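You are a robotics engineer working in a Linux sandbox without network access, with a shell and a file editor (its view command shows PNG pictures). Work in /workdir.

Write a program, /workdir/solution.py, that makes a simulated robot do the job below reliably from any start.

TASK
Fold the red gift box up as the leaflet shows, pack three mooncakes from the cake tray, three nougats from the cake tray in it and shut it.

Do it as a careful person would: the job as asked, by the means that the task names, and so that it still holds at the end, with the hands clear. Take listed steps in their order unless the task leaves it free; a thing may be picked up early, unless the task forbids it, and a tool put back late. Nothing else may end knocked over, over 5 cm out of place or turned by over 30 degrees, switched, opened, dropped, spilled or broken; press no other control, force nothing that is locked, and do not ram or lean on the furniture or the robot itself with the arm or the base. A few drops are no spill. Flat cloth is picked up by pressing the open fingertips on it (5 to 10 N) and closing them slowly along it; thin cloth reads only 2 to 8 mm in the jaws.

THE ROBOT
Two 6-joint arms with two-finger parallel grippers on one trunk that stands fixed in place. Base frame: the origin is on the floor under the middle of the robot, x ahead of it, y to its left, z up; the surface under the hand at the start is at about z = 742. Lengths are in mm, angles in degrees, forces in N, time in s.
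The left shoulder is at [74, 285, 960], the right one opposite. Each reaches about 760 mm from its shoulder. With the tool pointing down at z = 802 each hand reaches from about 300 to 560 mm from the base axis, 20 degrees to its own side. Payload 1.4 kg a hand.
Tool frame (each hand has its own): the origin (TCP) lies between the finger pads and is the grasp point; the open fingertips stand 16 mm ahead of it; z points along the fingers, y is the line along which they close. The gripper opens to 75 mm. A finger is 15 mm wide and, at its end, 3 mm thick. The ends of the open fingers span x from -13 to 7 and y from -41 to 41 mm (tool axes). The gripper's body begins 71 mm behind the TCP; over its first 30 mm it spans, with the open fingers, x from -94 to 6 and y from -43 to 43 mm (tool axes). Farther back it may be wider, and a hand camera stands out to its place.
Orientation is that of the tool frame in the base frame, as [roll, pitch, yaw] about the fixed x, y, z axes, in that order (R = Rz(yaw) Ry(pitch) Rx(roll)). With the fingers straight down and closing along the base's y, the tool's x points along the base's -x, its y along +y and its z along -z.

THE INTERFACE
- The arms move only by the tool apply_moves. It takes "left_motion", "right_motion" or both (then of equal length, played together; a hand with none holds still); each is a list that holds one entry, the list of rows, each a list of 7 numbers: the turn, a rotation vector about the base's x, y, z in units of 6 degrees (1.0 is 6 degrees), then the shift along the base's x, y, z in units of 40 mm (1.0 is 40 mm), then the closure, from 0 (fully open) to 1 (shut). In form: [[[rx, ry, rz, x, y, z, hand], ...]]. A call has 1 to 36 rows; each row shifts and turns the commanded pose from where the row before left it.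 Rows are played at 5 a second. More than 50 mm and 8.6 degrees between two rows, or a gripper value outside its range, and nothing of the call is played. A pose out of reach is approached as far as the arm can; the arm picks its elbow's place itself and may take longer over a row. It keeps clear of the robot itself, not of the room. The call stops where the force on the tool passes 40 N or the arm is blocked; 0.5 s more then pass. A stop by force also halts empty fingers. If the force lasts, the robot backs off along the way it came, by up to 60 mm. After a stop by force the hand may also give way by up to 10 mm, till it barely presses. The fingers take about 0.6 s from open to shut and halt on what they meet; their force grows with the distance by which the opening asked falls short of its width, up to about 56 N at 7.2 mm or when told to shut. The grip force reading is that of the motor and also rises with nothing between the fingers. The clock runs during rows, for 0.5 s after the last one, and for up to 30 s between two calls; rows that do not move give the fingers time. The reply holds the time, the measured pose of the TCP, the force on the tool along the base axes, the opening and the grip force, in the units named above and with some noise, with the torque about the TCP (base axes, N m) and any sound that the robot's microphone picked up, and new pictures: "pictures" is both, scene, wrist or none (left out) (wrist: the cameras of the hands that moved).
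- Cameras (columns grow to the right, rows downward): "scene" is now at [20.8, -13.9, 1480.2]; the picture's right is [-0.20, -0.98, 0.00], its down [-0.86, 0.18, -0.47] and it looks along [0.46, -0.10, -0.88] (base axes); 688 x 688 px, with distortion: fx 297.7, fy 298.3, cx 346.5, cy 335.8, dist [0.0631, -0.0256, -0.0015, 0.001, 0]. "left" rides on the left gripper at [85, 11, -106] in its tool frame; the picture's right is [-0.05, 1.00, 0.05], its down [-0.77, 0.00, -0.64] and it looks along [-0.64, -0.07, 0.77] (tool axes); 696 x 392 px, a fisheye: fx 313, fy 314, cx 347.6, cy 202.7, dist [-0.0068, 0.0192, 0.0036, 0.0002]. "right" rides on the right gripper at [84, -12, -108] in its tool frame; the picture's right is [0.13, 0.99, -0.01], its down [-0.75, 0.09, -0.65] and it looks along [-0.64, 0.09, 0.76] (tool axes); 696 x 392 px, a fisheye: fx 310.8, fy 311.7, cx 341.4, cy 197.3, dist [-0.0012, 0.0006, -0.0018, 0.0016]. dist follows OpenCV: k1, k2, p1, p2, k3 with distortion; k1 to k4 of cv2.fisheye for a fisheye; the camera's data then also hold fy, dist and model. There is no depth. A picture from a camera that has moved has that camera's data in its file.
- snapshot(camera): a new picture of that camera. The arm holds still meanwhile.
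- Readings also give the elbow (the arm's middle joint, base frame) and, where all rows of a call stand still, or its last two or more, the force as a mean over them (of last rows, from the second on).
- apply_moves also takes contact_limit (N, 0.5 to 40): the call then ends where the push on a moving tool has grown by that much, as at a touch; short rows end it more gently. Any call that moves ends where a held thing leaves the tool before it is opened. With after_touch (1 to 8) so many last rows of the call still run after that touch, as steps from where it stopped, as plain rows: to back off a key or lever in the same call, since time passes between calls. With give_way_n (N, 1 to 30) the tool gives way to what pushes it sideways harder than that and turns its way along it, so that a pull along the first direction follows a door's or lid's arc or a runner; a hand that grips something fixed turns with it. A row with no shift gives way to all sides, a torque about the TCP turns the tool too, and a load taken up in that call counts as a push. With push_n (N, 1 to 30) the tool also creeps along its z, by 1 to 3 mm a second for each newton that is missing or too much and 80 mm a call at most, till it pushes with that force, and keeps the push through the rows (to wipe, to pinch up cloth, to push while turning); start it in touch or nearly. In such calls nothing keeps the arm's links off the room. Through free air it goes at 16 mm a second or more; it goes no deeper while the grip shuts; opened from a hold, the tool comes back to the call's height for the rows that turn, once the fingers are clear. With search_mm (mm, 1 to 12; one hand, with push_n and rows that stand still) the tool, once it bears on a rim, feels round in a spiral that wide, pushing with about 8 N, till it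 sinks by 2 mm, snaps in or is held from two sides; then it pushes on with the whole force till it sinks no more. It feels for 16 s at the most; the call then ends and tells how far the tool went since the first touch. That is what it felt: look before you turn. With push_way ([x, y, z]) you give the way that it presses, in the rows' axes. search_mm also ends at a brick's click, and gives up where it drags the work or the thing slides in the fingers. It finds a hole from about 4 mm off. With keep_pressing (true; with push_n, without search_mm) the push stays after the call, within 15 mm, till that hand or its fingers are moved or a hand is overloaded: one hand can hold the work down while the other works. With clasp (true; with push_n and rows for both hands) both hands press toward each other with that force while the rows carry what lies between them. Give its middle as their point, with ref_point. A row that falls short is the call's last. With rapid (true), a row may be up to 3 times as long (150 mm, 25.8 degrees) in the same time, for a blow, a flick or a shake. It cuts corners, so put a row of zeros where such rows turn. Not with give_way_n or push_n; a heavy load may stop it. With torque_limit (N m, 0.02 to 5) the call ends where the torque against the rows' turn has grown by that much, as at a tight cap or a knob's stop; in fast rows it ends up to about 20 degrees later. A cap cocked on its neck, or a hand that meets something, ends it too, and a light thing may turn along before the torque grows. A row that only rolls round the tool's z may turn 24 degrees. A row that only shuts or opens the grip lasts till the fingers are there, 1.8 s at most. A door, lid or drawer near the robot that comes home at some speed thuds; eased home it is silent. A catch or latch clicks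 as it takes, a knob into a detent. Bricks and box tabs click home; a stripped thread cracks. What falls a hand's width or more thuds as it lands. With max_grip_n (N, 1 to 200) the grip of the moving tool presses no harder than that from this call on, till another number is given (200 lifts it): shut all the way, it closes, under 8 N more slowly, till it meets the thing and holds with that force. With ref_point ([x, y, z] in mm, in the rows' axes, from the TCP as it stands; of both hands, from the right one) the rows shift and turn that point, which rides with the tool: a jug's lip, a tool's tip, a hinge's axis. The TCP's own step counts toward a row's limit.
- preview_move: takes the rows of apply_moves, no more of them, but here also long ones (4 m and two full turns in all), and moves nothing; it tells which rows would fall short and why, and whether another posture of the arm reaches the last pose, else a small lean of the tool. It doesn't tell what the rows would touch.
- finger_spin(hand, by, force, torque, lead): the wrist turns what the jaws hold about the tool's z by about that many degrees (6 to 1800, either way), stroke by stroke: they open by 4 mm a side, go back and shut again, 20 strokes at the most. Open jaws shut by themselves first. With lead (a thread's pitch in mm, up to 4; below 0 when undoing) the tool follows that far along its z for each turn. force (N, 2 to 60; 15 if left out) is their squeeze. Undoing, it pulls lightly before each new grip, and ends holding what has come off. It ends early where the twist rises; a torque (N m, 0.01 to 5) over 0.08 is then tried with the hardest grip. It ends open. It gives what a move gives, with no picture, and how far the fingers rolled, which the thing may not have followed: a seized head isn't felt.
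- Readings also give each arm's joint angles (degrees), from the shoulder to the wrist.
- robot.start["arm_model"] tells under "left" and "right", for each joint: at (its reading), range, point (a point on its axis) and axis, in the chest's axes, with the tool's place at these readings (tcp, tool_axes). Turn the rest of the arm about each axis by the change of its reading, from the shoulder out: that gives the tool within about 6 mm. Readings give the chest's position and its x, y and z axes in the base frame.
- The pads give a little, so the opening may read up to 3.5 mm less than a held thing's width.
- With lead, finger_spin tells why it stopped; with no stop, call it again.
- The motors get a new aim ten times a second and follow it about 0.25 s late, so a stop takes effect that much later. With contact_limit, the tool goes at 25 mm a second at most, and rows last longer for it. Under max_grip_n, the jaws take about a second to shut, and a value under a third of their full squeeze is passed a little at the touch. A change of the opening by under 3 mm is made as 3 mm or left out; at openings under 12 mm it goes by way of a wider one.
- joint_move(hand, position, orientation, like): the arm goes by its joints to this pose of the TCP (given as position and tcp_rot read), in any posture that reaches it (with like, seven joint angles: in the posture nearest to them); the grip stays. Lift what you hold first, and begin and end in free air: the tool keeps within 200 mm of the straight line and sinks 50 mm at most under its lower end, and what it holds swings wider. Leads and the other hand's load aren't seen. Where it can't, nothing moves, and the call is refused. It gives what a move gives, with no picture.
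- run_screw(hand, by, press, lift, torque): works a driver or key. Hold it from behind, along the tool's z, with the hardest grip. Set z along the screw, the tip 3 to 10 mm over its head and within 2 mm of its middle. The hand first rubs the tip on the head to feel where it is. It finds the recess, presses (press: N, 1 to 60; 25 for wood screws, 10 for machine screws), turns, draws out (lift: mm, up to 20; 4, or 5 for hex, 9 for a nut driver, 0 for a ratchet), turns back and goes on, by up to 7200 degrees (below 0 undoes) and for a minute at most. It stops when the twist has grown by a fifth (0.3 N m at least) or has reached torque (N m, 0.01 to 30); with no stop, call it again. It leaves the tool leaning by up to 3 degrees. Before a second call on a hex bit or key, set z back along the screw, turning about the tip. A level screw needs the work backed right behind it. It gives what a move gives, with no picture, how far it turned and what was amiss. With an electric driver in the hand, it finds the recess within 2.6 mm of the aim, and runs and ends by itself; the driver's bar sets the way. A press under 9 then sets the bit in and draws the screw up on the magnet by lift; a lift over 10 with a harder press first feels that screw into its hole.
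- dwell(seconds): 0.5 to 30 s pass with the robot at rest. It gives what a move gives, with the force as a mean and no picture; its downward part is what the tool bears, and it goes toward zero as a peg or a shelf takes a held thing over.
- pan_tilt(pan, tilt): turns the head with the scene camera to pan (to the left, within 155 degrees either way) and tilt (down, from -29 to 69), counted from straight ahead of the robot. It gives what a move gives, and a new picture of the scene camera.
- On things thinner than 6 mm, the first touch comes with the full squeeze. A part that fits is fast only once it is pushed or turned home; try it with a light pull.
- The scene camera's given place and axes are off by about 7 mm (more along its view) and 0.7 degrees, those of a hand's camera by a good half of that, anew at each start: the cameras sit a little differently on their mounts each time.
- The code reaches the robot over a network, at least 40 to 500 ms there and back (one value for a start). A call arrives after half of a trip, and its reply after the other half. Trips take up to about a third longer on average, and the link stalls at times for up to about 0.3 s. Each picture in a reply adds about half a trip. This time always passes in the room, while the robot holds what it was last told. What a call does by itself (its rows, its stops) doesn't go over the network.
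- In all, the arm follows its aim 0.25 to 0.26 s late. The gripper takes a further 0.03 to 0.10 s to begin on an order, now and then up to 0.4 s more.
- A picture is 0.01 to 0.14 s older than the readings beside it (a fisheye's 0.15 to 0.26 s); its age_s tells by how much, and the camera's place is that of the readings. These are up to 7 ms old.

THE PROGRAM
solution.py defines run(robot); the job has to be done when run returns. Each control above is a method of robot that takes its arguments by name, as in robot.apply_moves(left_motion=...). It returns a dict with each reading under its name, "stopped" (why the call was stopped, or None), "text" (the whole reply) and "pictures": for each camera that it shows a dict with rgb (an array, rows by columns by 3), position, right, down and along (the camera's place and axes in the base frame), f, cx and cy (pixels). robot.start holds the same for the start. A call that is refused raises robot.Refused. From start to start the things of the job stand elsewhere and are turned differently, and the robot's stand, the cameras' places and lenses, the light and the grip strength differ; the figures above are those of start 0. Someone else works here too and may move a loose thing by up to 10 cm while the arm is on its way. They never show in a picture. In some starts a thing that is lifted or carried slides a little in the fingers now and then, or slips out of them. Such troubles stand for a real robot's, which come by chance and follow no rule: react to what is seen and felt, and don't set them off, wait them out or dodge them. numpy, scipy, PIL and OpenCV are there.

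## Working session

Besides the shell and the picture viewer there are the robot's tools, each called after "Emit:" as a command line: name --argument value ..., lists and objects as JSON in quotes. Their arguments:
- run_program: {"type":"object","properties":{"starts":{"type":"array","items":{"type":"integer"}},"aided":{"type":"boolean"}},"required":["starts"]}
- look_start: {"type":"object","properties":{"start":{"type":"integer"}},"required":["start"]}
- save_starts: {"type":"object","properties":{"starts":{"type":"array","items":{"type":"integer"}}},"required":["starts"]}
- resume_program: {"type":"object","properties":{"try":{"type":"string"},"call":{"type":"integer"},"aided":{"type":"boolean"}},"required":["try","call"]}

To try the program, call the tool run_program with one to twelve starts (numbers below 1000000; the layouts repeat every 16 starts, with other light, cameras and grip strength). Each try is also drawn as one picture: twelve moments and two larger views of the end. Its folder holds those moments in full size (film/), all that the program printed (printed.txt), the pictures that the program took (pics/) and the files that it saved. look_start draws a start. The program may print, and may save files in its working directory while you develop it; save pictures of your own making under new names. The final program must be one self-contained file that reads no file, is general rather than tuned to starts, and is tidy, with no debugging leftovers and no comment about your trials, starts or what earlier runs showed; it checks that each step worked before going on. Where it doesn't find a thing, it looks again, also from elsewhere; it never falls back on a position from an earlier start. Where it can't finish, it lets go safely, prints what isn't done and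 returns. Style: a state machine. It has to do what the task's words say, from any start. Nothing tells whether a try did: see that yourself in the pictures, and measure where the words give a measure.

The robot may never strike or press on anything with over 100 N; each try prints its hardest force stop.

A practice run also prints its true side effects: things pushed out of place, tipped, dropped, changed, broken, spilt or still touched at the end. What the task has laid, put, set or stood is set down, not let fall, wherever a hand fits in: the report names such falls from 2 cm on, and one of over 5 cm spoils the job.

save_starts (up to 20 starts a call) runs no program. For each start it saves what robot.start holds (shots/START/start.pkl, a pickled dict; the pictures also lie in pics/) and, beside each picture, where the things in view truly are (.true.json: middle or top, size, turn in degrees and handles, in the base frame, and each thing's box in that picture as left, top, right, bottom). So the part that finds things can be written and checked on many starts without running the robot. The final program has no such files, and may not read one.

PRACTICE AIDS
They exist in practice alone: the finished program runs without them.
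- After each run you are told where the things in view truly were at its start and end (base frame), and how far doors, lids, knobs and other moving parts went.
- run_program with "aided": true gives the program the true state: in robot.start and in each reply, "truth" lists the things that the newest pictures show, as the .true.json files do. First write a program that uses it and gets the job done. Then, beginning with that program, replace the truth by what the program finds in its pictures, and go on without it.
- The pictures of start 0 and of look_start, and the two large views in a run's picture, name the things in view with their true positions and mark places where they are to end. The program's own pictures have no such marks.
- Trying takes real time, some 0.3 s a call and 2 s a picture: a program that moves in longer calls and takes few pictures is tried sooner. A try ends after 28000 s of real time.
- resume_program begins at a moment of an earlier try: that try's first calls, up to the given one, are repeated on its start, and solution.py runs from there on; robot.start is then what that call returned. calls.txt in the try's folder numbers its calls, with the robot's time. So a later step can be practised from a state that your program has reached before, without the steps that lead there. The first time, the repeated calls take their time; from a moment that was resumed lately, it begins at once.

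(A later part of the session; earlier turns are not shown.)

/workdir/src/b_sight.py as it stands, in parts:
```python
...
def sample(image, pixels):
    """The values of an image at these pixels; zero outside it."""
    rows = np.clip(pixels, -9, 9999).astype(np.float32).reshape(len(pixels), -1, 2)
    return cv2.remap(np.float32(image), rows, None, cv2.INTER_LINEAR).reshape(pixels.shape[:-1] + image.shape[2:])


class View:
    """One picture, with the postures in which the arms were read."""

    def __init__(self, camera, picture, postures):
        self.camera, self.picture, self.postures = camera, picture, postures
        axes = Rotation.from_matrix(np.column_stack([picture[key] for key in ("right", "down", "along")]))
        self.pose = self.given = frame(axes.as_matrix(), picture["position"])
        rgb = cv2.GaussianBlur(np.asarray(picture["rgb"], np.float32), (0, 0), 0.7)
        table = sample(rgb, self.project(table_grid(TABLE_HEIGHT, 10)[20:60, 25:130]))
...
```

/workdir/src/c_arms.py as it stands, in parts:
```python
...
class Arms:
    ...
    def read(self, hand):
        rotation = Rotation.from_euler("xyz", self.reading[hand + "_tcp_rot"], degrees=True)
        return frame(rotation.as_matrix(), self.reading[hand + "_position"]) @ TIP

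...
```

```bash
cd /workdir && for f in dev/b.py dev/harness.py dev/fake.py dev/p.py dev/l.sh dev/ll.sh dev/scenes.py tmp/c3.py; do echo "#### $f"; cat $f; done
```

```text
#### dev/b.py
# b.py exp [run call] : sources + harness + experiment -> solution.py ;  b.py final : sources only
import sys,glob,base64,zlib
s=''.join(open(f).read() for f in sorted(glob.glob('/workdir/src/*.py')))
if sys.argv[1]!='final':
    st=''
    if len(sys.argv)>2:
        d=sorted(glob.glob(f'/workdir/runs/{int(sys.argv[2]):03d}_*'))[0]; st=base64.b64encode(zlib.compress(open(f'{d}/cp{sys.argv[3]}.pkl','rb').read())).decode()
    s+=open('/workdir/dev/harness.py').read()+f'STATE={st!r}\n'+open(f'/workdir/dev/{sys.argv[1]}.py').read()
compile(s,'s','exec'); open('/workdir/solution.py','w').write(s)
#### dev/harness.py

# ================= dev harness
import pickle, base64, traceback, zlib
np.set_printoptions(precision=1, suppress=True, linewidth=170)
LOG = open('log.txt', 'w')
def say(*a): print(*a, file=LOG, flush=True)
def ab(n): return {'lid': 'lid'}.get(n, ''.join(w[0] for w in n.split()))
class Spy:
    def __init__(s, r, n): s.r = r; s.n = n; s.start = r.start; s.Refused = r.Refused; s.log = []; s.T = {}; s.said = {}; s.job = None; s.last = r.start; s.truth(r.start)
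    def truth(s, r):
        o = ''
        for t in r.get('truth') or []:
            n = t['name'].replace('red gift box ', ''); s.T[n] = t
            v = round(t['now']) if 'now' in t else (*map(int, t['centre']), int(t['yaw']), t['tilt']) if n == 'red gift box' else 0
            if v != s.said.get(n, 0): s.said[n] = v; o += ' %s=%s' % (ab(n), v)
        return o
    def __getattr__(s, name):
        def call(**k):
            r = getattr(s.r, name)(**k); s.n += 1
            if name == 'preview_move': return r
            s.last = {**s.last, **r}
            o = ''
            f = lambda v: ' '.join('%.0f' % x for x in v)
            for h in HANDS:
                if h + '_motion' in k and s.job:
                    A = s.job.arms; A.reading = r
                    o += ' %s[%s] F(%s) w%.0f' % (h[0], ' '.join('%.1f' % x for x in apply(np.linalg.inv(s.job.belief.box), A.tip(h))), f(r[h + '_contact_force']), r[h + '_gripper_width'])
            for l in r['text'].split('\n'):
                if not l.startswith(('time_s', 'left_', 'right_', 'chest', 'head pan', 'left joints allow', 'right joints allow', 'taken', 'stops so far')): o += ' !' + l[:260]
            o += s.truth(r) if name != 'dwell' or s.n % 4 == 0 or k['seconds'] > 2 else ''
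            if o: say('#%d' % s.n + o)
            s.log.append(dict(n=s.n, name=name, args=k, r={**s.last, 'pictures': r.get('pictures')}, T=dict(s.T)))
            return r
        return call
    def state(s):
        j = s.job
        return pickle.dumps((s.n, j.belief.__dict__, j.arms.command, j.arms.opening, {k: v for k, v in j.__dict__.items() if k not in ('arms', 'belief', 'robot', 'views', 'hold')}))
    def mark(s, tag):
        say('== %s @%d t=%.0f' % (tag, s.n, s.last['time_s'])); open('cp%d.pkl' % s.n, 'wb').write(s.state())
_update = Belief.update
def _upd(self, views):
    before = pickle.dumps(self.__dict__); _update(self, views)
    SPY.log[-1].setdefault('fits', []).append((before, pickle.dumps(self.__dict__), [v.camera for v in views]))
    A = self.angles; T = SPY.T
    say('   fit', ' '.join('%s%.2f' % (v.camera[0], v.agreement) for v in views), self.mean[:4],
        ' '.join('%s=%.0f' % (ab(n), A[n]) + ('(%.0f)' % T[n]['now'] if n in T and abs(T[n]['now'] - A[n]) > 3 else '') for n in FOLDS
                 if abs(A[n] - SAID.get(n, 0)) > 2 or (n in T and abs(T[n]['now'] - A[n]) > 6)))
    SAID.update(A)
SAID = {}
Belief.update = _upd
def run(robot):
    global SPY
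    st = pickle.loads(zlib.decompress(base64.b64decode(STATE))) if STATE else None
    SPY = Spy(robot, st[0] if st else 0); j = SPY.job = Job(SPY)
    if st: j.belief.__dict__.update(st[1]); j.arms.command, j.arms.opening = st[2:4]; j.__dict__.update(st[4])
    try: main(j)
    except Exception: say("".join(traceback.format_exc().splitlines(1)[-1:])[:300]+" ".join(f"{f.name}:{f.lineno}" for f in traceback.extract_tb(__import__("sys").exc_info()[2])))
    finally:
        SPY.mark('end')
        for e in SPY.log:
            e['r'] = dict(e['r'], pictures={c: dict(p, rgb=cv2.imencode('.jpg', np.asarray(p['rgb']), [1, 96, cv2.IMWRITE_JPEG_SAMPLING_FACTOR, cv2.IMWRITE_JPEG_SAMPLING_FACTOR_444])[1]) for c, p in (e['r']['pictures'] or {}).items()})
        pickle.dump(SPY.log, open('out2.pkl', 'wb'))
#### dev/fake.py
# kinematic dry run of solution.py with no pictures: catches exceptions and planning failures
import sys,os,pickle,time; os.chdir('/workdir/tmp')
exec(compile(open('/workdir/solution.py').read(),'/workdir/solution.py','exec'))
class Fake:
    Refused=KeyError
    def __init__(s):
        s.start=pickle.load(open('/workdir/shots/0/start.pkl','rb')); s.r=dict(s.start,text='')
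        if STATE:
            st=pickle.loads(zlib.decompress(base64.b64decode(STATE)))
            for h in HANDS:
                T=st[2][h]@np.linalg.inv(TIP); s.r[h+'_position']=T[:3,3]; s.r[h+'_tcp_rot']=Rotation.from_matrix(T[:3,:3]).as_euler('xyz',degrees=True)
            s.start=dict(s.r)
    def apply_moves(s,**k):
        for h in HANDS:
            for row in k.get(h+'_motion',[[]])[0]:
                row=np.array(row); assert length(row[:3])*6<8.6 and length(row[3:6])*40<50
                s.r[h+'_position']=s.r[h+'_position']+row[3:6]*40; s.r[h+'_gripper_width']=75*(1-row[6])
                R=Rotation.from_rotvec(row[:3]*6,degrees=True)*Rotation.from_euler('xyz',s.r[h+'_tcp_rot'],degrees=True); s.r[h+'_tcp_rot']=R.as_euler('xyz',degrees=True)
                P=Posture(h,frame(R.as_matrix(),s.r[h+'_position'])@TIP)
                if P.margin<-1: say('UNREACH',h,P.pose[:3,3],P.angles)
        return dict(s.r,pictures=None)
    def dwell(s,**k): return dict(s.r,pictures=None)
    def snapshot(s,camera): return dict(text='',pictures={camera:s.start['pictures'][camera]})
Belief.update=lambda s,v:[setattr(x,'agreement',1) for x in v]
Arms.force=lambda s,h:np.array([0,0,19.])
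_aim=Arms.aim
Arms.aim=lambda s,h,g:_aim(s,h,g._replace(force=np.zeros(3)))
Belief.find_fold=lambda *a:0
Belief.find_mount=lambda s,v:s.mount.setdefault(v.camera,np.zeros(3)) is not None
import collections
_i=Spy.__init__
def _j(s,*a): _i(s,*a); s.T=collections.defaultdict(lambda:dict(now=0,centre=[0,0,0]))
Spy.__init__=_j
t=time.time(); run(Fake()); print('cpu',time.time()-t)
print(''.join(l for l in open('log.txt') if not l.startswith('#'))[-2500:])
#### dev/p.py
# p.py run call[-call][:cams] ... [-s scale] [-o overlay] [-z zoom on tips]
exec(open('/workdir/dev/t.py').read())
def load2(n):
    L=pickle.load(open(sorted(glob.glob(f'/workdir/runs/{int(n):03d}_*'))[0]+'/out2.pkl','rb'))
    for e in L:
        for p in e['r']['pictures'].values(): p['rgb']=cv2.imdecode(p['rgb'],1)
    return L
def belief(b):
    B=Belief(); B.__dict__.update(pickle.loads(b)); return B
if __name__=='__main__' and len(sys.argv)>2:
    a=sys.argv[1:]; sc=.7; ov='-o' in a; zo='-z' in a; a=[x for x in a if x not in('-o','-z')]
    if '-s' in a: k=a.index('-s'); sc=float(a[k+1]); a=a[:k]
    L=load2(a[0]); ims=[];lab=[]
    for s in a[1:]:
        i,_,c=s.partition(':'); lo,_,hi=i.partition('-'); lo=int(lo); hi=int(hi or lo)
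        for k,e in enumerate(L):
            if lo<=e['n']<=hi:
                F=[x['fits'][-1][1] for x in L[k:]+L[k::-1] if 'fits' in x]
                for v in views_of(e['r']):
                    if c and v.camera[0] not in c: continue
                    if ov: im=overlay(belief(F[0]),v,sc,True)
                    else:
                        im=v.picture['rgb']
                        if v.camera=='scene':
                            t=e['T'].get('red gift box'); u=v.project(np.array(t['centre'] if t else [400,100,742])+[20,60,20]); w=int(v.picture['f']*.5); im=cv2.resize(cv2.getRectSubPix(im,(2*w,2*int(w*392/696)),tuple(u)),(696,392),interpolation=cv2.INTER_CUBIC)
                        elif zo: im=cv2.resize(cv2.getRectSubPix(im,(174,98),tuple(v.project(v.postures[v.camera].pose[:3,3])))[::-1,::-1],(696,392),interpolation=cv2.INTER_CUBIC)
                        else: im=im[::-1,::-1]
                        im=cv2.resize(im,None,fx=sc,fy=sc,interpolation=cv2.INTER_AREA if sc<1 else cv2.INTER_CUBIC)
                    ims.append(im); lab.append('%d %s'%(e['n'],v.camera[0]))
    sheet(ims,min(len(ims),max(1,int(2.1/sc))),labels=lab)
#### dev/l.sh
#!/bin/bash
cut -c1-${2:-230} $(ls -d /workdir/runs/$(printf %03d $1)_* | head -1)/log.txt
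#### dev/ll.sh
#!/bin/bash
/workdir/dev/l.sh $1 400 | sed 's/ [lr]\[[^]]*\] F([^)]* [12][0-9]) w0//' | grep -v 'w75$\|~~\|w0$\|^#[0-9]*$' | cut -c1-${2:-200}
#### dev/scenes.py
import sys; ARGS=sys.argv[1:]; sys.argv=sys.argv[:1]
exec(open('/workdir/dev/p.py').read())
def loadd(d):
    L=pickle.load(open(d+'/out2.pkl','rb'))
    for e in L:
        for p in e['r']['pictures'].values(): p['rgb']=cv2.imdecode(p['rgb'],1)
    return L
def scenes(runs=(77,90)):
    for d in sum((sorted(glob.glob(f'/workdir/runs/{n:03d}_*')) for n in runs),[]):
        e=[e for e in loadd(d) if 'scene' in e['r']['pictures']][0]
        yield d.split('start')[1],views_of(e['r'])[0],e
#### tmp/c3.py
exec(open('/workdir/dev/scenes.py').read())
import time
ims=[];lab=[]
for k,v,e in scenes():
    t=time.time(); T=e['T']; b=T['red gift box']; z=b['centre'][2]-1.5; flat=dict.fromkeys(FOLDS,0)
    box=v.find_card(flat,frame(turn(Z,90),(0,0,z+1.5))); t1=time.time()
    cakes=find_cakes(v,z+4); t2=time.time(); feet=np.array([c.foot for c in cakes])
    tray=fit_tray(v,feet.mean(0)-4*Z,cakes,30); t3=time.time()
    tab=find_table(v,np.r_[[box[:3,3]],feet]); t4=time.time()
    card=card_balls(panel_poses(box,flat)); cl=find_clutter(v,z,np.r_[card,cake_balls(cakes)]); t5=time.time()
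    tt=T.get('cake tray')
    print(k,box[:2,3]-b['centre'][:2],'%.0f'%wrapped(bearing(box[:,0])-b['yaw']),len(cakes),'%.2f'%cakes[-1].match,'tray',tray.pose[:2,3]-feet.mean(0)[:2],'%.2f'%tray.match,(tray.pose[:2,3]-tt['centre'][:2],tray.size[:2]-tt['size'][:2],round(wrapped(bearing(tray.pose[:,0])-tt['yaw'],180))) if tt else '',np.diff([t,t1,t2,t3,t4,t5]))
    x,y=np.meshgrid(np.arange(1000,100,-3),np.arange(750,-750,-3),indexing='ij'); im=np.clip(sample(v.rgb,v.project(np.stack([x,y,0*x+z],-1))),0,255).astype(np.uint8)
    P=lambda p:(int((750-p[1])/3),int((1000-p[0])/3))
    for q in np.r_[card[::2],cake_balls(cakes),rim_balls(tray)]: cv2.circle(im,P(q),0,(0,0,255),-1)
    for q in cl[cl[:,2]<z+30]: cv2.circle(im,P(q),int(q[3]/3),(0,0,255),1)
    im[(abs(inset(tab,np.stack([x,y,0*x],-1)))<1.5)&((x+y)%30<15)]=(0,0,255)
    c=P(tray.pose[:3,3]); ims.append(cv2.resize(cv2.getRectSubPix(im,(130,130),c),None,fx=2,fy=2)); lab.append(k)
sheet(ims,6,labels=lab)
```

```bash
cd /workdir && python - <<'E'
s=open('src/b_sight.py').read()
old=s[s.index('    rows = np.clip(pixels, -9, 9999)'):s.index('class View')]
new='''    count = pixels.size // 2
    rows = np.resize(np.clip(pixels, -9, 9999).astype(np.float32), (count // 256 + 1, 256, 2))
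    values = cv2.remap(np.float32(image), rows, None, cv2.INTER_LINEAR)
    return values.reshape(-1, *image.shape[2:])[:count].reshape(pixels.shape[:-1] + image.shape[2:])


'''
open('src/b_sight.py','w').write(s.replace(old,new))
E
cat dev/t.py; python tmp/c3.py
```

```text
# dev helpers on top of the sources
import sys,glob,pickle; sys.path.insert(0,'/workdir/dev')
for f in sorted(glob.glob('/workdir/src/*.py')): exec(compile(open(f).read(),f,'exec'))
from v import load,sheet
np.set_printoptions(precision=1,suppress=True,linewidth=170)
def rpose(r,h): return frame(Rotation.from_euler('xyz',r[h+'_tcp_rot'],degrees=True).as_matrix(),r[h+'_position'])@TIP
def views_of(r): 
    P={h:Posture(h,rpose(r,h)) for h in HANDS}
    return [View(c,p,P) for c,p in (r.get('pictures') or {}).items()]
def overlay(B,v,sc=1,place=False):
    if place: B.place(v)
    im=np.array(v.picture['rgb']); e=v.edges(B.poses()); px=e[2]
    if v.camera=='scene':
        u=v.project(apply(B.box,(0,60,0))); w=int(v.picture['f']*.5); h=int(w*392/696); k=348/w
        im=cv2.resize(cv2.getRectSubPix(im,(2*w,2*h),tuple(u)),(696,392),interpolation=cv2.INTER_CUBIC); px=(px-u)*k+(347.5,195.5)
    else: im=im[::-1,::-1].copy(); px=(695,391)-px
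    im=cv2.resize(im,None,fx=sc,fy=sc,interpolation=cv2.INTER_AREA if sc<1 else cv2.INTER_CUBIC)
    for q in (px+.5)*sc-.5: cv2.circle(im,(q*16).astype(int).tolist(),10,(0,255,255),-1,cv2.LINE_AA,4)
    return im
12 [11.9  2.2] -0 6 0.62 tray [-15.6   0.8] 0.54 (array([ 9.1, -3.3]), array([ 8.3, 17. ]), 1) [0.1 0.9 0.6 0.1 0.5]
3 [ 8.2 -3.7] 0 6 0.53 tray [3.9 0.7] 0.68  [0.1 0.5 0.6 0.1 0.4]
4 [12.7 28.5] -0 6 0.75 tray [-9.9 -4.6] 0.61  [0.1 0.5 0.5 0.1 0.4]
7 [-1.2  1.2] 1 6 0.69 tray [-10.2   1.3] 0.71 (array([-7.9,  1.1]), array([7.1, 7.3]), 0) [0.1 0.7 0.5 0.1 0.4]
17 [ 12.3 -12. ] -1 6 0.64 tray [ 2.2 -4.8] 0.81  [0.1 0.5 0.6 0.1 0.4]
18 [ 8.8 -6.1] 0 6 0.69 tray [1.9 0.6] 0.65 (array([ 8.4, -8.2]), array([22.8,  7.9]), 0) [0.1 0.6 0.5 0.1 0.2]
21 [ 4.8 -2.1] -0 6 0.71 tray [ 9.4 -8.5] 0.65  [0.1 0.6 0.6 0.1 0.4]
24 [16.7  3.5] -0 6 0.68 tray [-13.3   0.9] 0.77  [0.2 0.8 0.6 0.1 0.4]
25 [ 1.6 -1.3] -1 6 0.55 tray [-6.4 -5.6] 0.71 (array([-3.9, -0.4]), array([14. ,  6.9]), 0) [0.1 0.7 0.6 0.1 0.4]
26 [-3.1 -3.3] 0 6 0.62 tray [ 5.3 -0.2] 0.86 (array([ 2.5, -4.6]), array([18., 21.]), 0) [0.1 0.5 0.5 0.1 0.4]
30 [4.  9.8] 1 6 0.71 tray [ 3.7 11.8] 0.71 (array([3.4, 4.9]), array([15.,  8.]), 0) [0.1 0.6 0.6 0.1 0.4]
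31 [-5.9 -4.6] 0 6 0.55 tray [-1.8  5.2] 0.70 (array([-8. ,  1.7]), array([ 0.9, 16.5]), 0) [0.1 0.6 0.5 0.1 0.4]
```

View /workdir/tmp/a.png

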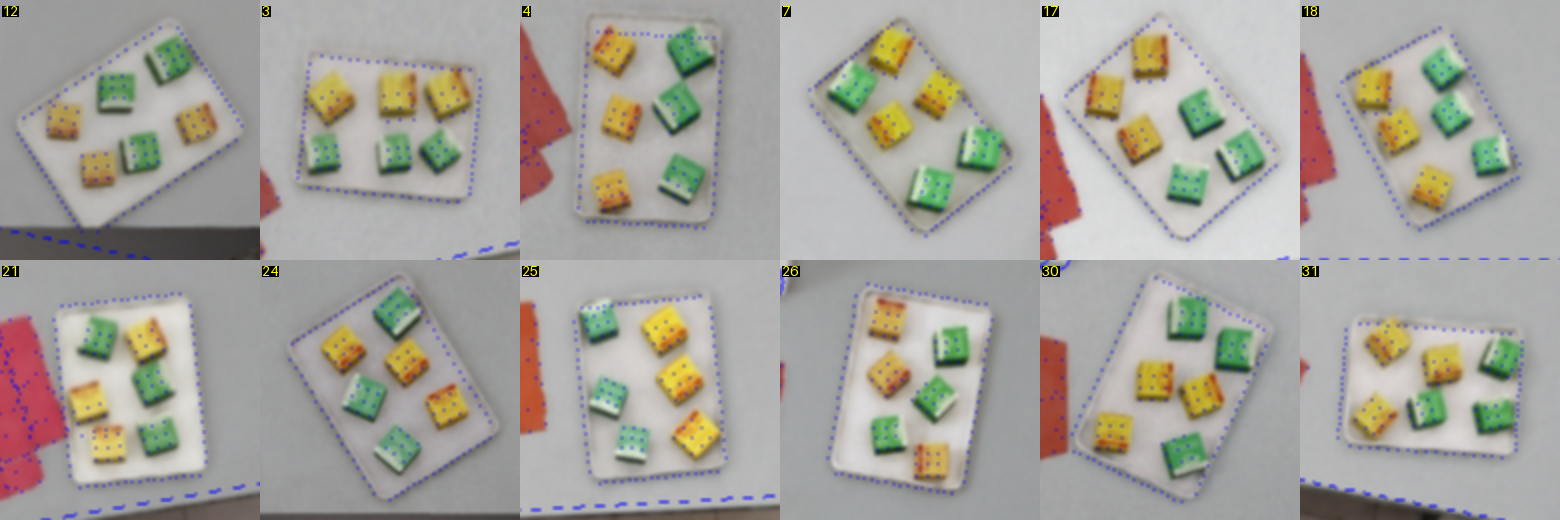

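```bash
cd /workdir && ls runs/066_* runs/071_*; for n in 64 65 66 67 68; do echo "=== $n"; dev/ll.sh $n 150 | grep 'fw=\|wt=\|iw=\|plan\|==' | cut -c1-150 | awk 'NR%2==0' | head -24; done
```

```text
runs/066_start0:
calls.txt
cp263.pkl
film
film.png
log.txt
out2.pkl
pics
printed.txt
solution.py

runs/071_start0:
calls.txt
cp248.pkl
cp272.pkl
cp289.pkl
cp291.pkl
film
film.png
log.txt
out2.pkl
pics
printed.txt
solution.py
=== 64
#179 r[1.2 -157.0 9.3] F(-4 -13 -1) w73 fw=2
#181 r[-0.6 -170.5 23.7] F(2 2 -1) w72 iw=6 wt=2
#184 r[1.0 -150.9 32.5] F(0 -6 -1) w72 iw=13 wt=10 fw=7
#186 r[1.7 -123.3 56.4] F(-6 -8 2) w51 iw=28 wt=47 fw=8
#188 r[2.6 -96.3 72.6] F(-2 -4 -0) w25 iw=24 wt=72 fw=24
   fit s0.85 l0.87 r1.00 [393.7 103.3 743.   -8. ] fw=11(7) wt=89(35) iw=89(10) ls=72 lfe=83 lbe=83 rs=73 rfe=84 rbe=96
=== 65
#193 l[-4.2 65.8 15.2] F(-1 0 1) w0 r[-0.4 -227.2 42.6] F(-1 0 -0) w62 rbe=96 fw=1 ls=72 rs=73
#199 r[0.9 -198.0 40.9] F(1 -2 -0) w62 iw=22 wt=46 fw=4
#201 r[2.2 -158.3 72.4] F(-4 -5 -1) w62 iw=25 wt=54 fw=27
#203 r[2.6 -108.3 79.2] F(-5 -6 0) w62 iw=27 wt=57 fw=60
#205 r[3.5 -76.9 62.4] F(-5 -4 6) w62 iw=28 wt=57 fw=87 rfe=115 lfe=118
#207 r[3.5 -66.9 53.0] F(2 1 14) w56 iw=31 wt=56 lfe=131
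#209 r[2.2 -63.9 49.8] F(0 -3 24) w42 iw=34 lfe=130
#214 fw=92
#227 iw=38
#240 wt=57
#243 iw=40
#257 r[-1.5 -74.2 42.6] F(5 -2 31) w28 wt=56 iw=41
#263 wt=58
#274 wt=59
#281 wt=61
#292 wt=64
#297 wt=65
#305 r[-2.9 -80.0 41.6] F(-0 -8 33) w15 iw=40
#308 wt=68 rfe=111 lfe=111
#312 wt=70
#315 wt=72 rfe=105 lfe=105
#318 wt=76
#322 wt=78 rfe=102 lfe=102
#324 wt=80 rfe=101 lfe=101
=== 66
   plan right [0] 0 hold (0, 65) (45, 20, -60) 7
#248 r[0.2 -163.4 84.6] F(-5 -4 0) w63 iw=22 wt=13 rfe=86
#250 r[5.2 -90.4 84.1] F(-6 -6 0) w63 iw=28 wt=19 fw=90 rfe=92 lfe=94
#252 r[5.3 -80.3 68.6] F(2 -3 7) w63 wt=19 iw=55 fw=91 rfe=96
#254 r[5.4 -77.9 55.2] F(2 -3 11) w60 wt=23 iw=71 lfe=95
#256 r[5.3 -73.8 45.7] F(0 -4 13) w48 wt=23 iw=86 rfe=93 lfe=93
#258 r[4.9 -70.4 37.5] F(-1 -3 14) w35 wt=27 iw=96 rfe=92 lfe=92
#260 r[4.0 -74.9 34.1] F(3 -2 20) w26 wt=27 iw=109
== end @263 t=504
=== 67
  z787.7 w8.2 g38 [4.3 3.5 1.5] fw=90.5 wt=57.5 iw=121.9 []
  z787.7 w8.2 g38 [4.2 3.7 1. ] fw=90.5 wt=57.7 iw=121.7 []
  z786.7 w8.3 g38 [5.7 3.8 7.9] fw=90.5 wt=58.0 iw=121.3 []
  z785.1 w8.3 g39 [ 3.3  3.2 15.8] fw=90.5 wt=58.4 iw=121.0 []
  z783.8 w8.3 g38 [ 1.4 -1.5 22. ] fw=90.5 wt=58.8 iw=120.7 []
  z766.9 w20.5 g1 [-3.1 -1.4  1.8] fw=89.6 wt=51.5 iw=114.6 []
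== end @263 t=504
=== 68
   plan right [-50] 22 hold (0, 65) (45, 12, 0) 4
#248 r[50.3 -162.9 83.8] F(-4 -4 0) w63 iw=23 wt=14
#250 r[54.3 -90.5 84.2] F(-1 -3 2) w63 iw=28 wt=19 rfe=93 fw=91
#252 r[53.8 -81.3 68.3] F(2 -1 8) w63 rfe=96 wt=19 iw=57 fw=91
#254 r[53.4 -78.9 55.7] F(-1 -4 12) w60 wt=22 iw=72
#256 r[53.3 -75.5 45.6] F(-1 -4 12) w48 rfe=93 wt=23 iw=88 rs=81
#258 r[53.8 -70.4 38.5] F(2 0 16) w35 wt=26 iw=96
#260 r[53.3 -75.1 34.9] F(1 -1 22) w27 rfe=90 iw=108 rs=84
== rolled @263 t=503
```

```bash
cd /workdir && dev/ll.sh 71 170; sed -n '/^STATE=/,$p' runs/071_start0/solution.py 2>/dev/null | tail -n +2
```

```text
   slide [('left', ((0, 65), Stance(spin=0, lean=0, toward=0)))]
#239 l[-1.3 65.1 17.7] F(-0 -0 1) w0 rbe=96 rs=79 ls=77 fw=52 rfe=86
#242 rgb=(385, 71, 744, -9, 0) fw=50
#243 rgb=(383, 68, 744, -9, 0)
#244 l[-6.2 -0.5 20.9] F(-1 0 -2) w0 lfe=80
   fit s1.00 l0.99 r1.00 [380.5  58.6 743.2 -10.5] fw=52 wt=12 iw=20 ls=76 lfe=83 lbe=83 rs=79 rfe=84 rbe=96
== slid @248 t=483
   plan right [55] 11 hold (-25, 65) (0, 20, -60) 8
#249 l[-24.9 65.1 19.3] F(-1 -2 2) w0 r[-55.7 -172.2 100.8] F(0 0 1) w62
#253 r[-54.9 -172.9 85.1] F(0 1 2) w62
#254 r[-55.3 -162.3 84.5] F(-2 -2 0) w62 iw=23 wt=13 fw=52
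#255 r[-50.5 -111.1 89.9] F(-3 -3 0) w62 iw=24 wt=16 lfe=87 fw=80 ls=76
#256 r[-50.4 -90.5 84.3] F(-2 -4 1) w62 iw=28 wt=19 lfe=94 fw=91
#257 r[-50.7 -83.0 76.1] F(-2 -6 6) w62 iw=46 wt=17 lfe=95 fw=92
#258 r[-50.9 -81.3 67.0] F(1 -4 10) w62 iw=61 lfe=94 fw=91 ls=77
#259 r[-50.5 -81.1 60.2] F(1 -2 9) w62 wt=16 iw=73 ls=78
#260 r[-50.7 -79.5 54.6] F(1 -4 16) w59 wt=19 iw=78 ls=79
#261 r[-50.9 -78.6 50.3] F(2 -4 17) w55 lfe=92 wt=18 iw=87 ls=80
#262 r[-51.1 -76.2 45.7] F(2 -4 17) w48 wt=21 iw=90 ls=81
#263 r[-51.7 -71.3 41.6] F(1 -3 18) w40 wt=23 iw=93 ls=82
#264 r[-51.9 -70.3 38.0] F(2 -2 19) w36 iw=98 wt=24
#265 r[-52.0 -72.9 34.5] F(3 -1 19) w32 lfe=91 iw=105 wt=25 fw=90 ls=83
#266 r[-52.6 -76.0 33.1] F(2 -4 24) w25 lfe=90 wt=29 iw=111 ls=84
#267 iw=118 wt=39 ls=87
#268 l[-26.3 63.4 4.3] F(1 -0 2) w0 r[-53.5 -79.7 23.5] F(-0 -0 -0) w17 !stopped in row 1 (right hand): the held thing left the tool; the commanded pose is now the measur
#269 r[-53.4 -80.9 23.4] F(3 2 1) w13 iw=123 wt=48
#270 r[-53.9 -83.1 24.5] F(-5 -5 2) w12 iw=122 wt=50 ls=88
#271 r[-55.3 -82.8 26.1] F(-5 -4 3) w12
#272 r[-54.4 -84.5 26.2] F(0 0 2) w10 wt=54
== pitched @272 t=522
#273 r[-55.5 -83.7 24.9] F(1 -1 6) w10 iw=121 wt=55
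#274 r[-55.7 -83.8 24.4] F(4 -1 9) w10 rgb=(383, 68, 744, -10, 0) wt=56
#275 r[-56.4 -84.0 23.9] F(0 -2 10) w10 iw=120 wt=58
#276 r[-56.4 -83.9 23.6] F(2 -2 12) w10
#277 r[-56.0 -84.3 22.9] F(0 -2 14) w9
#278 r[-56.0 -84.6 22.4] F(-3 -3 18) w9 wt=59
#279 l[-26.5 62.9 4.3] F(-1 -0 2) w0 r[-55.7 -84.9 24.8] F(0 -1 6) w9 !stopped in row 1 (right hand): the held thing left the tool; the commanded pose is now the measured
#280 r[-55.8 -85.7 19.3] F(-3 -1 25) w9 iw=113 wt=67
#281 r[-56.6 -85.8 18.4] F(-1 -3 26) w9 iw=108 wt=72
#282 r[-57.0 -86.3 17.1] F(0 -1 28) w9 !heard: click, click iw=101 wt=80 ls=89
#283 r[-56.8 -86.7 16.2] F(-3 -2 29) w9
#284 r[-57.2 -87.2 14.8] F(-0 -1 30) w9
#285 r[-58.1 -87.6 13.2] F(2 -0 30) w9
#286 r[-58.1 -87.7 12.8] F(-3 -3 32) w9 iw=100
#287 wt=81
#289 iw=99
== down @289 t=539
#290 r[-56.4 -89.5 67.5] F(-3 -2 -1) w30 wt=83 iw=96
== end @291 t=541
def main(j):
    A=j.arms
    for n,a in (('front wall',54),('wall top',12),('inner wall',20)): j.belief.expect_fold(n,a)
    j.slide(shifted(j.belief.box,(-15,-65,0)),FLOOR_SPOTS)
    SPY.mark('slid')
    crease=Crease(j.belief.poses(), "front wall")
    S=((54,32,62),(72,45,62,3,1),(82,56,62,3,2),(90,66+0,62,2.5,3),(91,80,62,1,4))+ROLL[6:-3]
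    ways=[]
    for hand, al, side in product(HANDS, (55,75), (1, -1)):
        rotation = attitude(bearing(side * crease.axis)); along=-al*side
        goals = [on_roll(crease, along, rotation, *stage) for stage in S[::3]]
        goals[0] = goals[0]._replace(pose=shifted(goals[0].pose, 12 * crease.flat))
        goals.append(Goal(frame(attitude(bearing(side * crease.axis),-24),crease.middle+along*crease.axis+10*Z),10))
        ways.append(Way(0.2*al, hand, goals, (along, rotation)))
    way = j.team_up(ways, FLOOR_SPOTS, {"front wall": 90, "inner wall": 90})
    j.stroke(way.goals[:1])
    def go(g):
        try: j.stroke([g], 10)
        except Trouble as e:
            if 'held thing' not in str(e): raise
    for s in S:
        go(on_roll(crease,*way.choice,*s))
        for _ in range(8):
            if A.force(j.actor)[2] > 22: A.wait(3)
    along,R=way.choice
    def astride(z,w,pitch,down=0): return Goal(frame(R@turn(Y,-pitch),crease.middle+along*crease.axis+z*Z+(1.5-w/2)*crease.flat),w,-down*Z)
    for s in ((25,12,0),(25,12,-12),(25,12,-24),(25,9,-24)): go(astride(*s))
    SPY.mark('pitched')
    for z in np.arange(20,-14,-2.):
        go(astride(z,9,-24))
        if A.force(j.actor)[2]>31: break
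    A.wait(3); A.view('right'); A.view('scene'); SPY.mark('down')
    p=A.pose('right'); A.move(20,right=[Goal(p,30),Goal(p,30),Goal(shifted(p,60*Z),30)]); A.view('right')
```

```bash
cd /workdir && for n in 064 065; do sed -n '/^STATE=/,$p' runs/${n}_start0/solution.py | tail -n +2; done; dev/ll.sh 64 170 | tail -18; dev/ll.sh 65 170 | head -16; for n in 59 60 61 62 63; do echo == $n; dev/ll.sh $n 120 | grep 'wt=\|iw=' | head -9 | tail -7; done
```

```text
def main(j):
    j.roll_front()
def main(j):
    for n,a in (('front wall',1),('wall top',32),('inner wall',16)): j.belief.expect_fold(n,a)
    j.roll_front()
#198 r[-3.4 -62.5 18.7] F(4 4 -1) w25
#199 r[-5.6 -81.6 16.2] F(-5 -5 0) w25
#200 r[-8.6 -99.8 18.7] F(-4 -5 0) w25
#201 r[-11.5 -114.1 19.6] F(7 8 -3) w25
#202 r[-16.3 -139.7 29.0] F(1 1 -1) w25
#204 rgb=(395, 113, 744, -7, 0)
#205 r[-0.2 -44.4 10.0] F(-3 -4 0) w25
#206 rgb=(396, 113, 744, -7, 0)
#207 r[-1.2 -36.0 96.5] F(-2 -1 -2) w25
#208 r[-0.0 -86.9 99.8] F(1 3 2) w50
#210 r[0.0 -88.0 20.2] F(1 2 1) w50
#212 r[0.5 -83.4 20.9] F(-2 -2 -0) w25
#216 r[0.7 -82.7 73.3] F(-1 -1 -2) w25
   scan front wall 12.0
   scan left side 76.0
   scan right side 76.0
   fit s0.85 l0.87 r1.00 [393.7 103.3 743.   -8. ] fw=11(7) wt=89(35) iw=89(10) ls=72 lfe=83 lbe=83 rs=73 rfe=84 rbe=96
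== end @221 t=457
   plan right [0] 0 hold (0, 65) (45, 20, -60) 8
#193 l[-4.2 65.8 15.2] F(-1 0 1) w0 r[-0.4 -227.2 42.6] F(-1 0 -0) w62 rbe=96 fw=1 ls=72 rs=73
#197 r[-0.3 -227.1 27.4] F(-1 -1 1) w62
#198 r[0.2 -217.6 27.0] F(-3 -3 1) w62 wt=33
#199 r[0.9 -198.0 40.9] F(1 -2 -0) w62 iw=22 wt=46 fw=4
#200 r[1.6 -176.7 58.4] F(-1 -1 -2) w62 iw=24 wt=52 fw=15 rfe=86
#201 r[2.2 -158.3 72.4] F(-4 -5 -1) w62 iw=25 wt=54 fw=27
#202 r[2.6 -135.0 79.8] F(-3 -4 1) w62 iw=26 wt=56 fw=42
#203 r[2.6 -108.3 79.2] F(-5 -6 0) w62 iw=27 wt=57 fw=60
#204 r[2.7 -87.9 71.8] F(-4 -7 3) w62 wt=58 fw=75 rfe=96 lfe=98
#205 r[3.5 -76.9 62.4] F(-5 -4 6) w62 iw=28 wt=57 fw=87 rfe=115 lfe=118
#206 r[3.9 -68.7 54.6] F(1 -0 11) w59 iw=29 fw=94 rfe=128 lfe=130
#207 r[3.5 -66.9 53.0] F(2 1 14) w56 iw=31 wt=56 lfe=131
#208 r[2.6 -63.1 51.1] F(1 0 18) w48 iw=33 fw=93
#209 r[2.2 -63.9 49.8] F(0 -3 24) w42 iw=34 lfe=130
#213 wt=57
== 59
  t434.3 z814.8 [-0.2 -0.8 14. ] fw=91.5 wt=51.6 iw=46.0 lfe=110.0 rfe=107.3 []
  t437.0 z814.1 [-0.1 -0.2 11.1] fw=91.2 wt=53.3 iw=46.0 lfe=109.7 rfe=107.0 []
  t439.6 z813.3 [ 3.3  4.2 12.3] fw=91.1 wt=54.8 iw=46.3 lfe=109.5 rfe=106.7 []
  t440.8 z809.8 [ 1.2  1.6 19.5] fw=91.1 wt=50.7 iw=53.9 lfe=108.7 rfe=105.9 rs=86.7 []
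  t443.6 z801.5 [ 0.3 -0.2  7.1] fw=90.5 wt=62.3 iw=60.5 lfe=90.1 rfe=94.0 rs=86.1 []
  t446.3 z801.3 [0.3 0.4 5.7] fw=90.5 wt=62.8 iw=60.5 lfe=90.1 rfe=94.0 rs=86.2 []
  t449.0 z801.2 [ 0.5 -1.   6. ] fw=90.5 wt=63.0 iw=60.5 lfe=90.1 rfe=94.0 rs=86.3 []
== 60
== 61
#184 r[0.3 -152.3 22.4] F(1 -8 -1) w73 rgb=(396, 113, 744, -7, 0) iw=12 wt=9 fw=2
#185 r[0.2 -146.8 36.2] F(-6 -12 3) w66 iw=20 wt=16 fw=7
#186 r[1.0 -124.4 44.9] F(-7 -9 5) w47 iw=56 wt=30 fw=0
#187 r[0.9 -111.3 52.8] F(-6 -7 0) w31 iw=72 fw=8 wt=31
#188 r[1.7 -100.9 61.3] F(-5 -8 1) w25 iw=75 fw=18
#189 r[3.6 -71.9 70.5] F(4 5 -1) w25 fw=4 iw=38 wt=11
   fit s0.86 l0.88 r1.00 [394.1 103.8 743.   -7.8] fw=10(4) wt=90(11) iw=90(38) ls=72 lfe=83 lbe=83 rs=73 rfe=84 rbe=96
== 62
#183 r[1.3 -156.6 7.7] F(-3 -8 -0) w73 iw=7 wt=3
#184 r[1.4 -153.0 21.7] F(-1 -9 -0) w73 iw=12 wt=8 fw=2
#185 r[1.8 -145.2 36.3] F(4 -5 2) w73 iw=19 wt=15 fw=4
#186 r[4.9 -121.9 49.4] F(-3 -6 2) w60 iw=48 wt=26 fw=6
#187 r[1.1 -152.5 27.0] F(-0 1 1) w70 iw=25 wt=10 fw=2
#188 r[-4.7 -165.7 11.0] F(-2 -1 1) w70 iw=23 fw=1
#189 r[-0.0 -150.0 16.6] F(-2 -3 -0) w70 iw=24
== 63
#182 r[2.1 -156.2 7.5] F(-3 -10 2) w73 iw=8
#183 r[2.6 -149.9 22.9] F(-2 -10 -1) w73 iw=16 wt=12
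#184 r[2.3 -138.9 35.8] F(-6 -12 4) w68 iw=33 wt=21
#185 r[4.8 -115.9 37.3] F(-1 -5 2) w51 iw=67 fw=7 wt=23
#186 r[4.5 -117.2 42.1] F(-2 -6 1) w34 iw=74 wt=21 fw=12
#187 r[4.4 -120.1 36.3] F(-3 -8 2) w27 iw=81 fw=6 wt=22
#188 r[4.7 -105.1 54.8] F(0 -4 -2) w25 iw=82 fw=24
```

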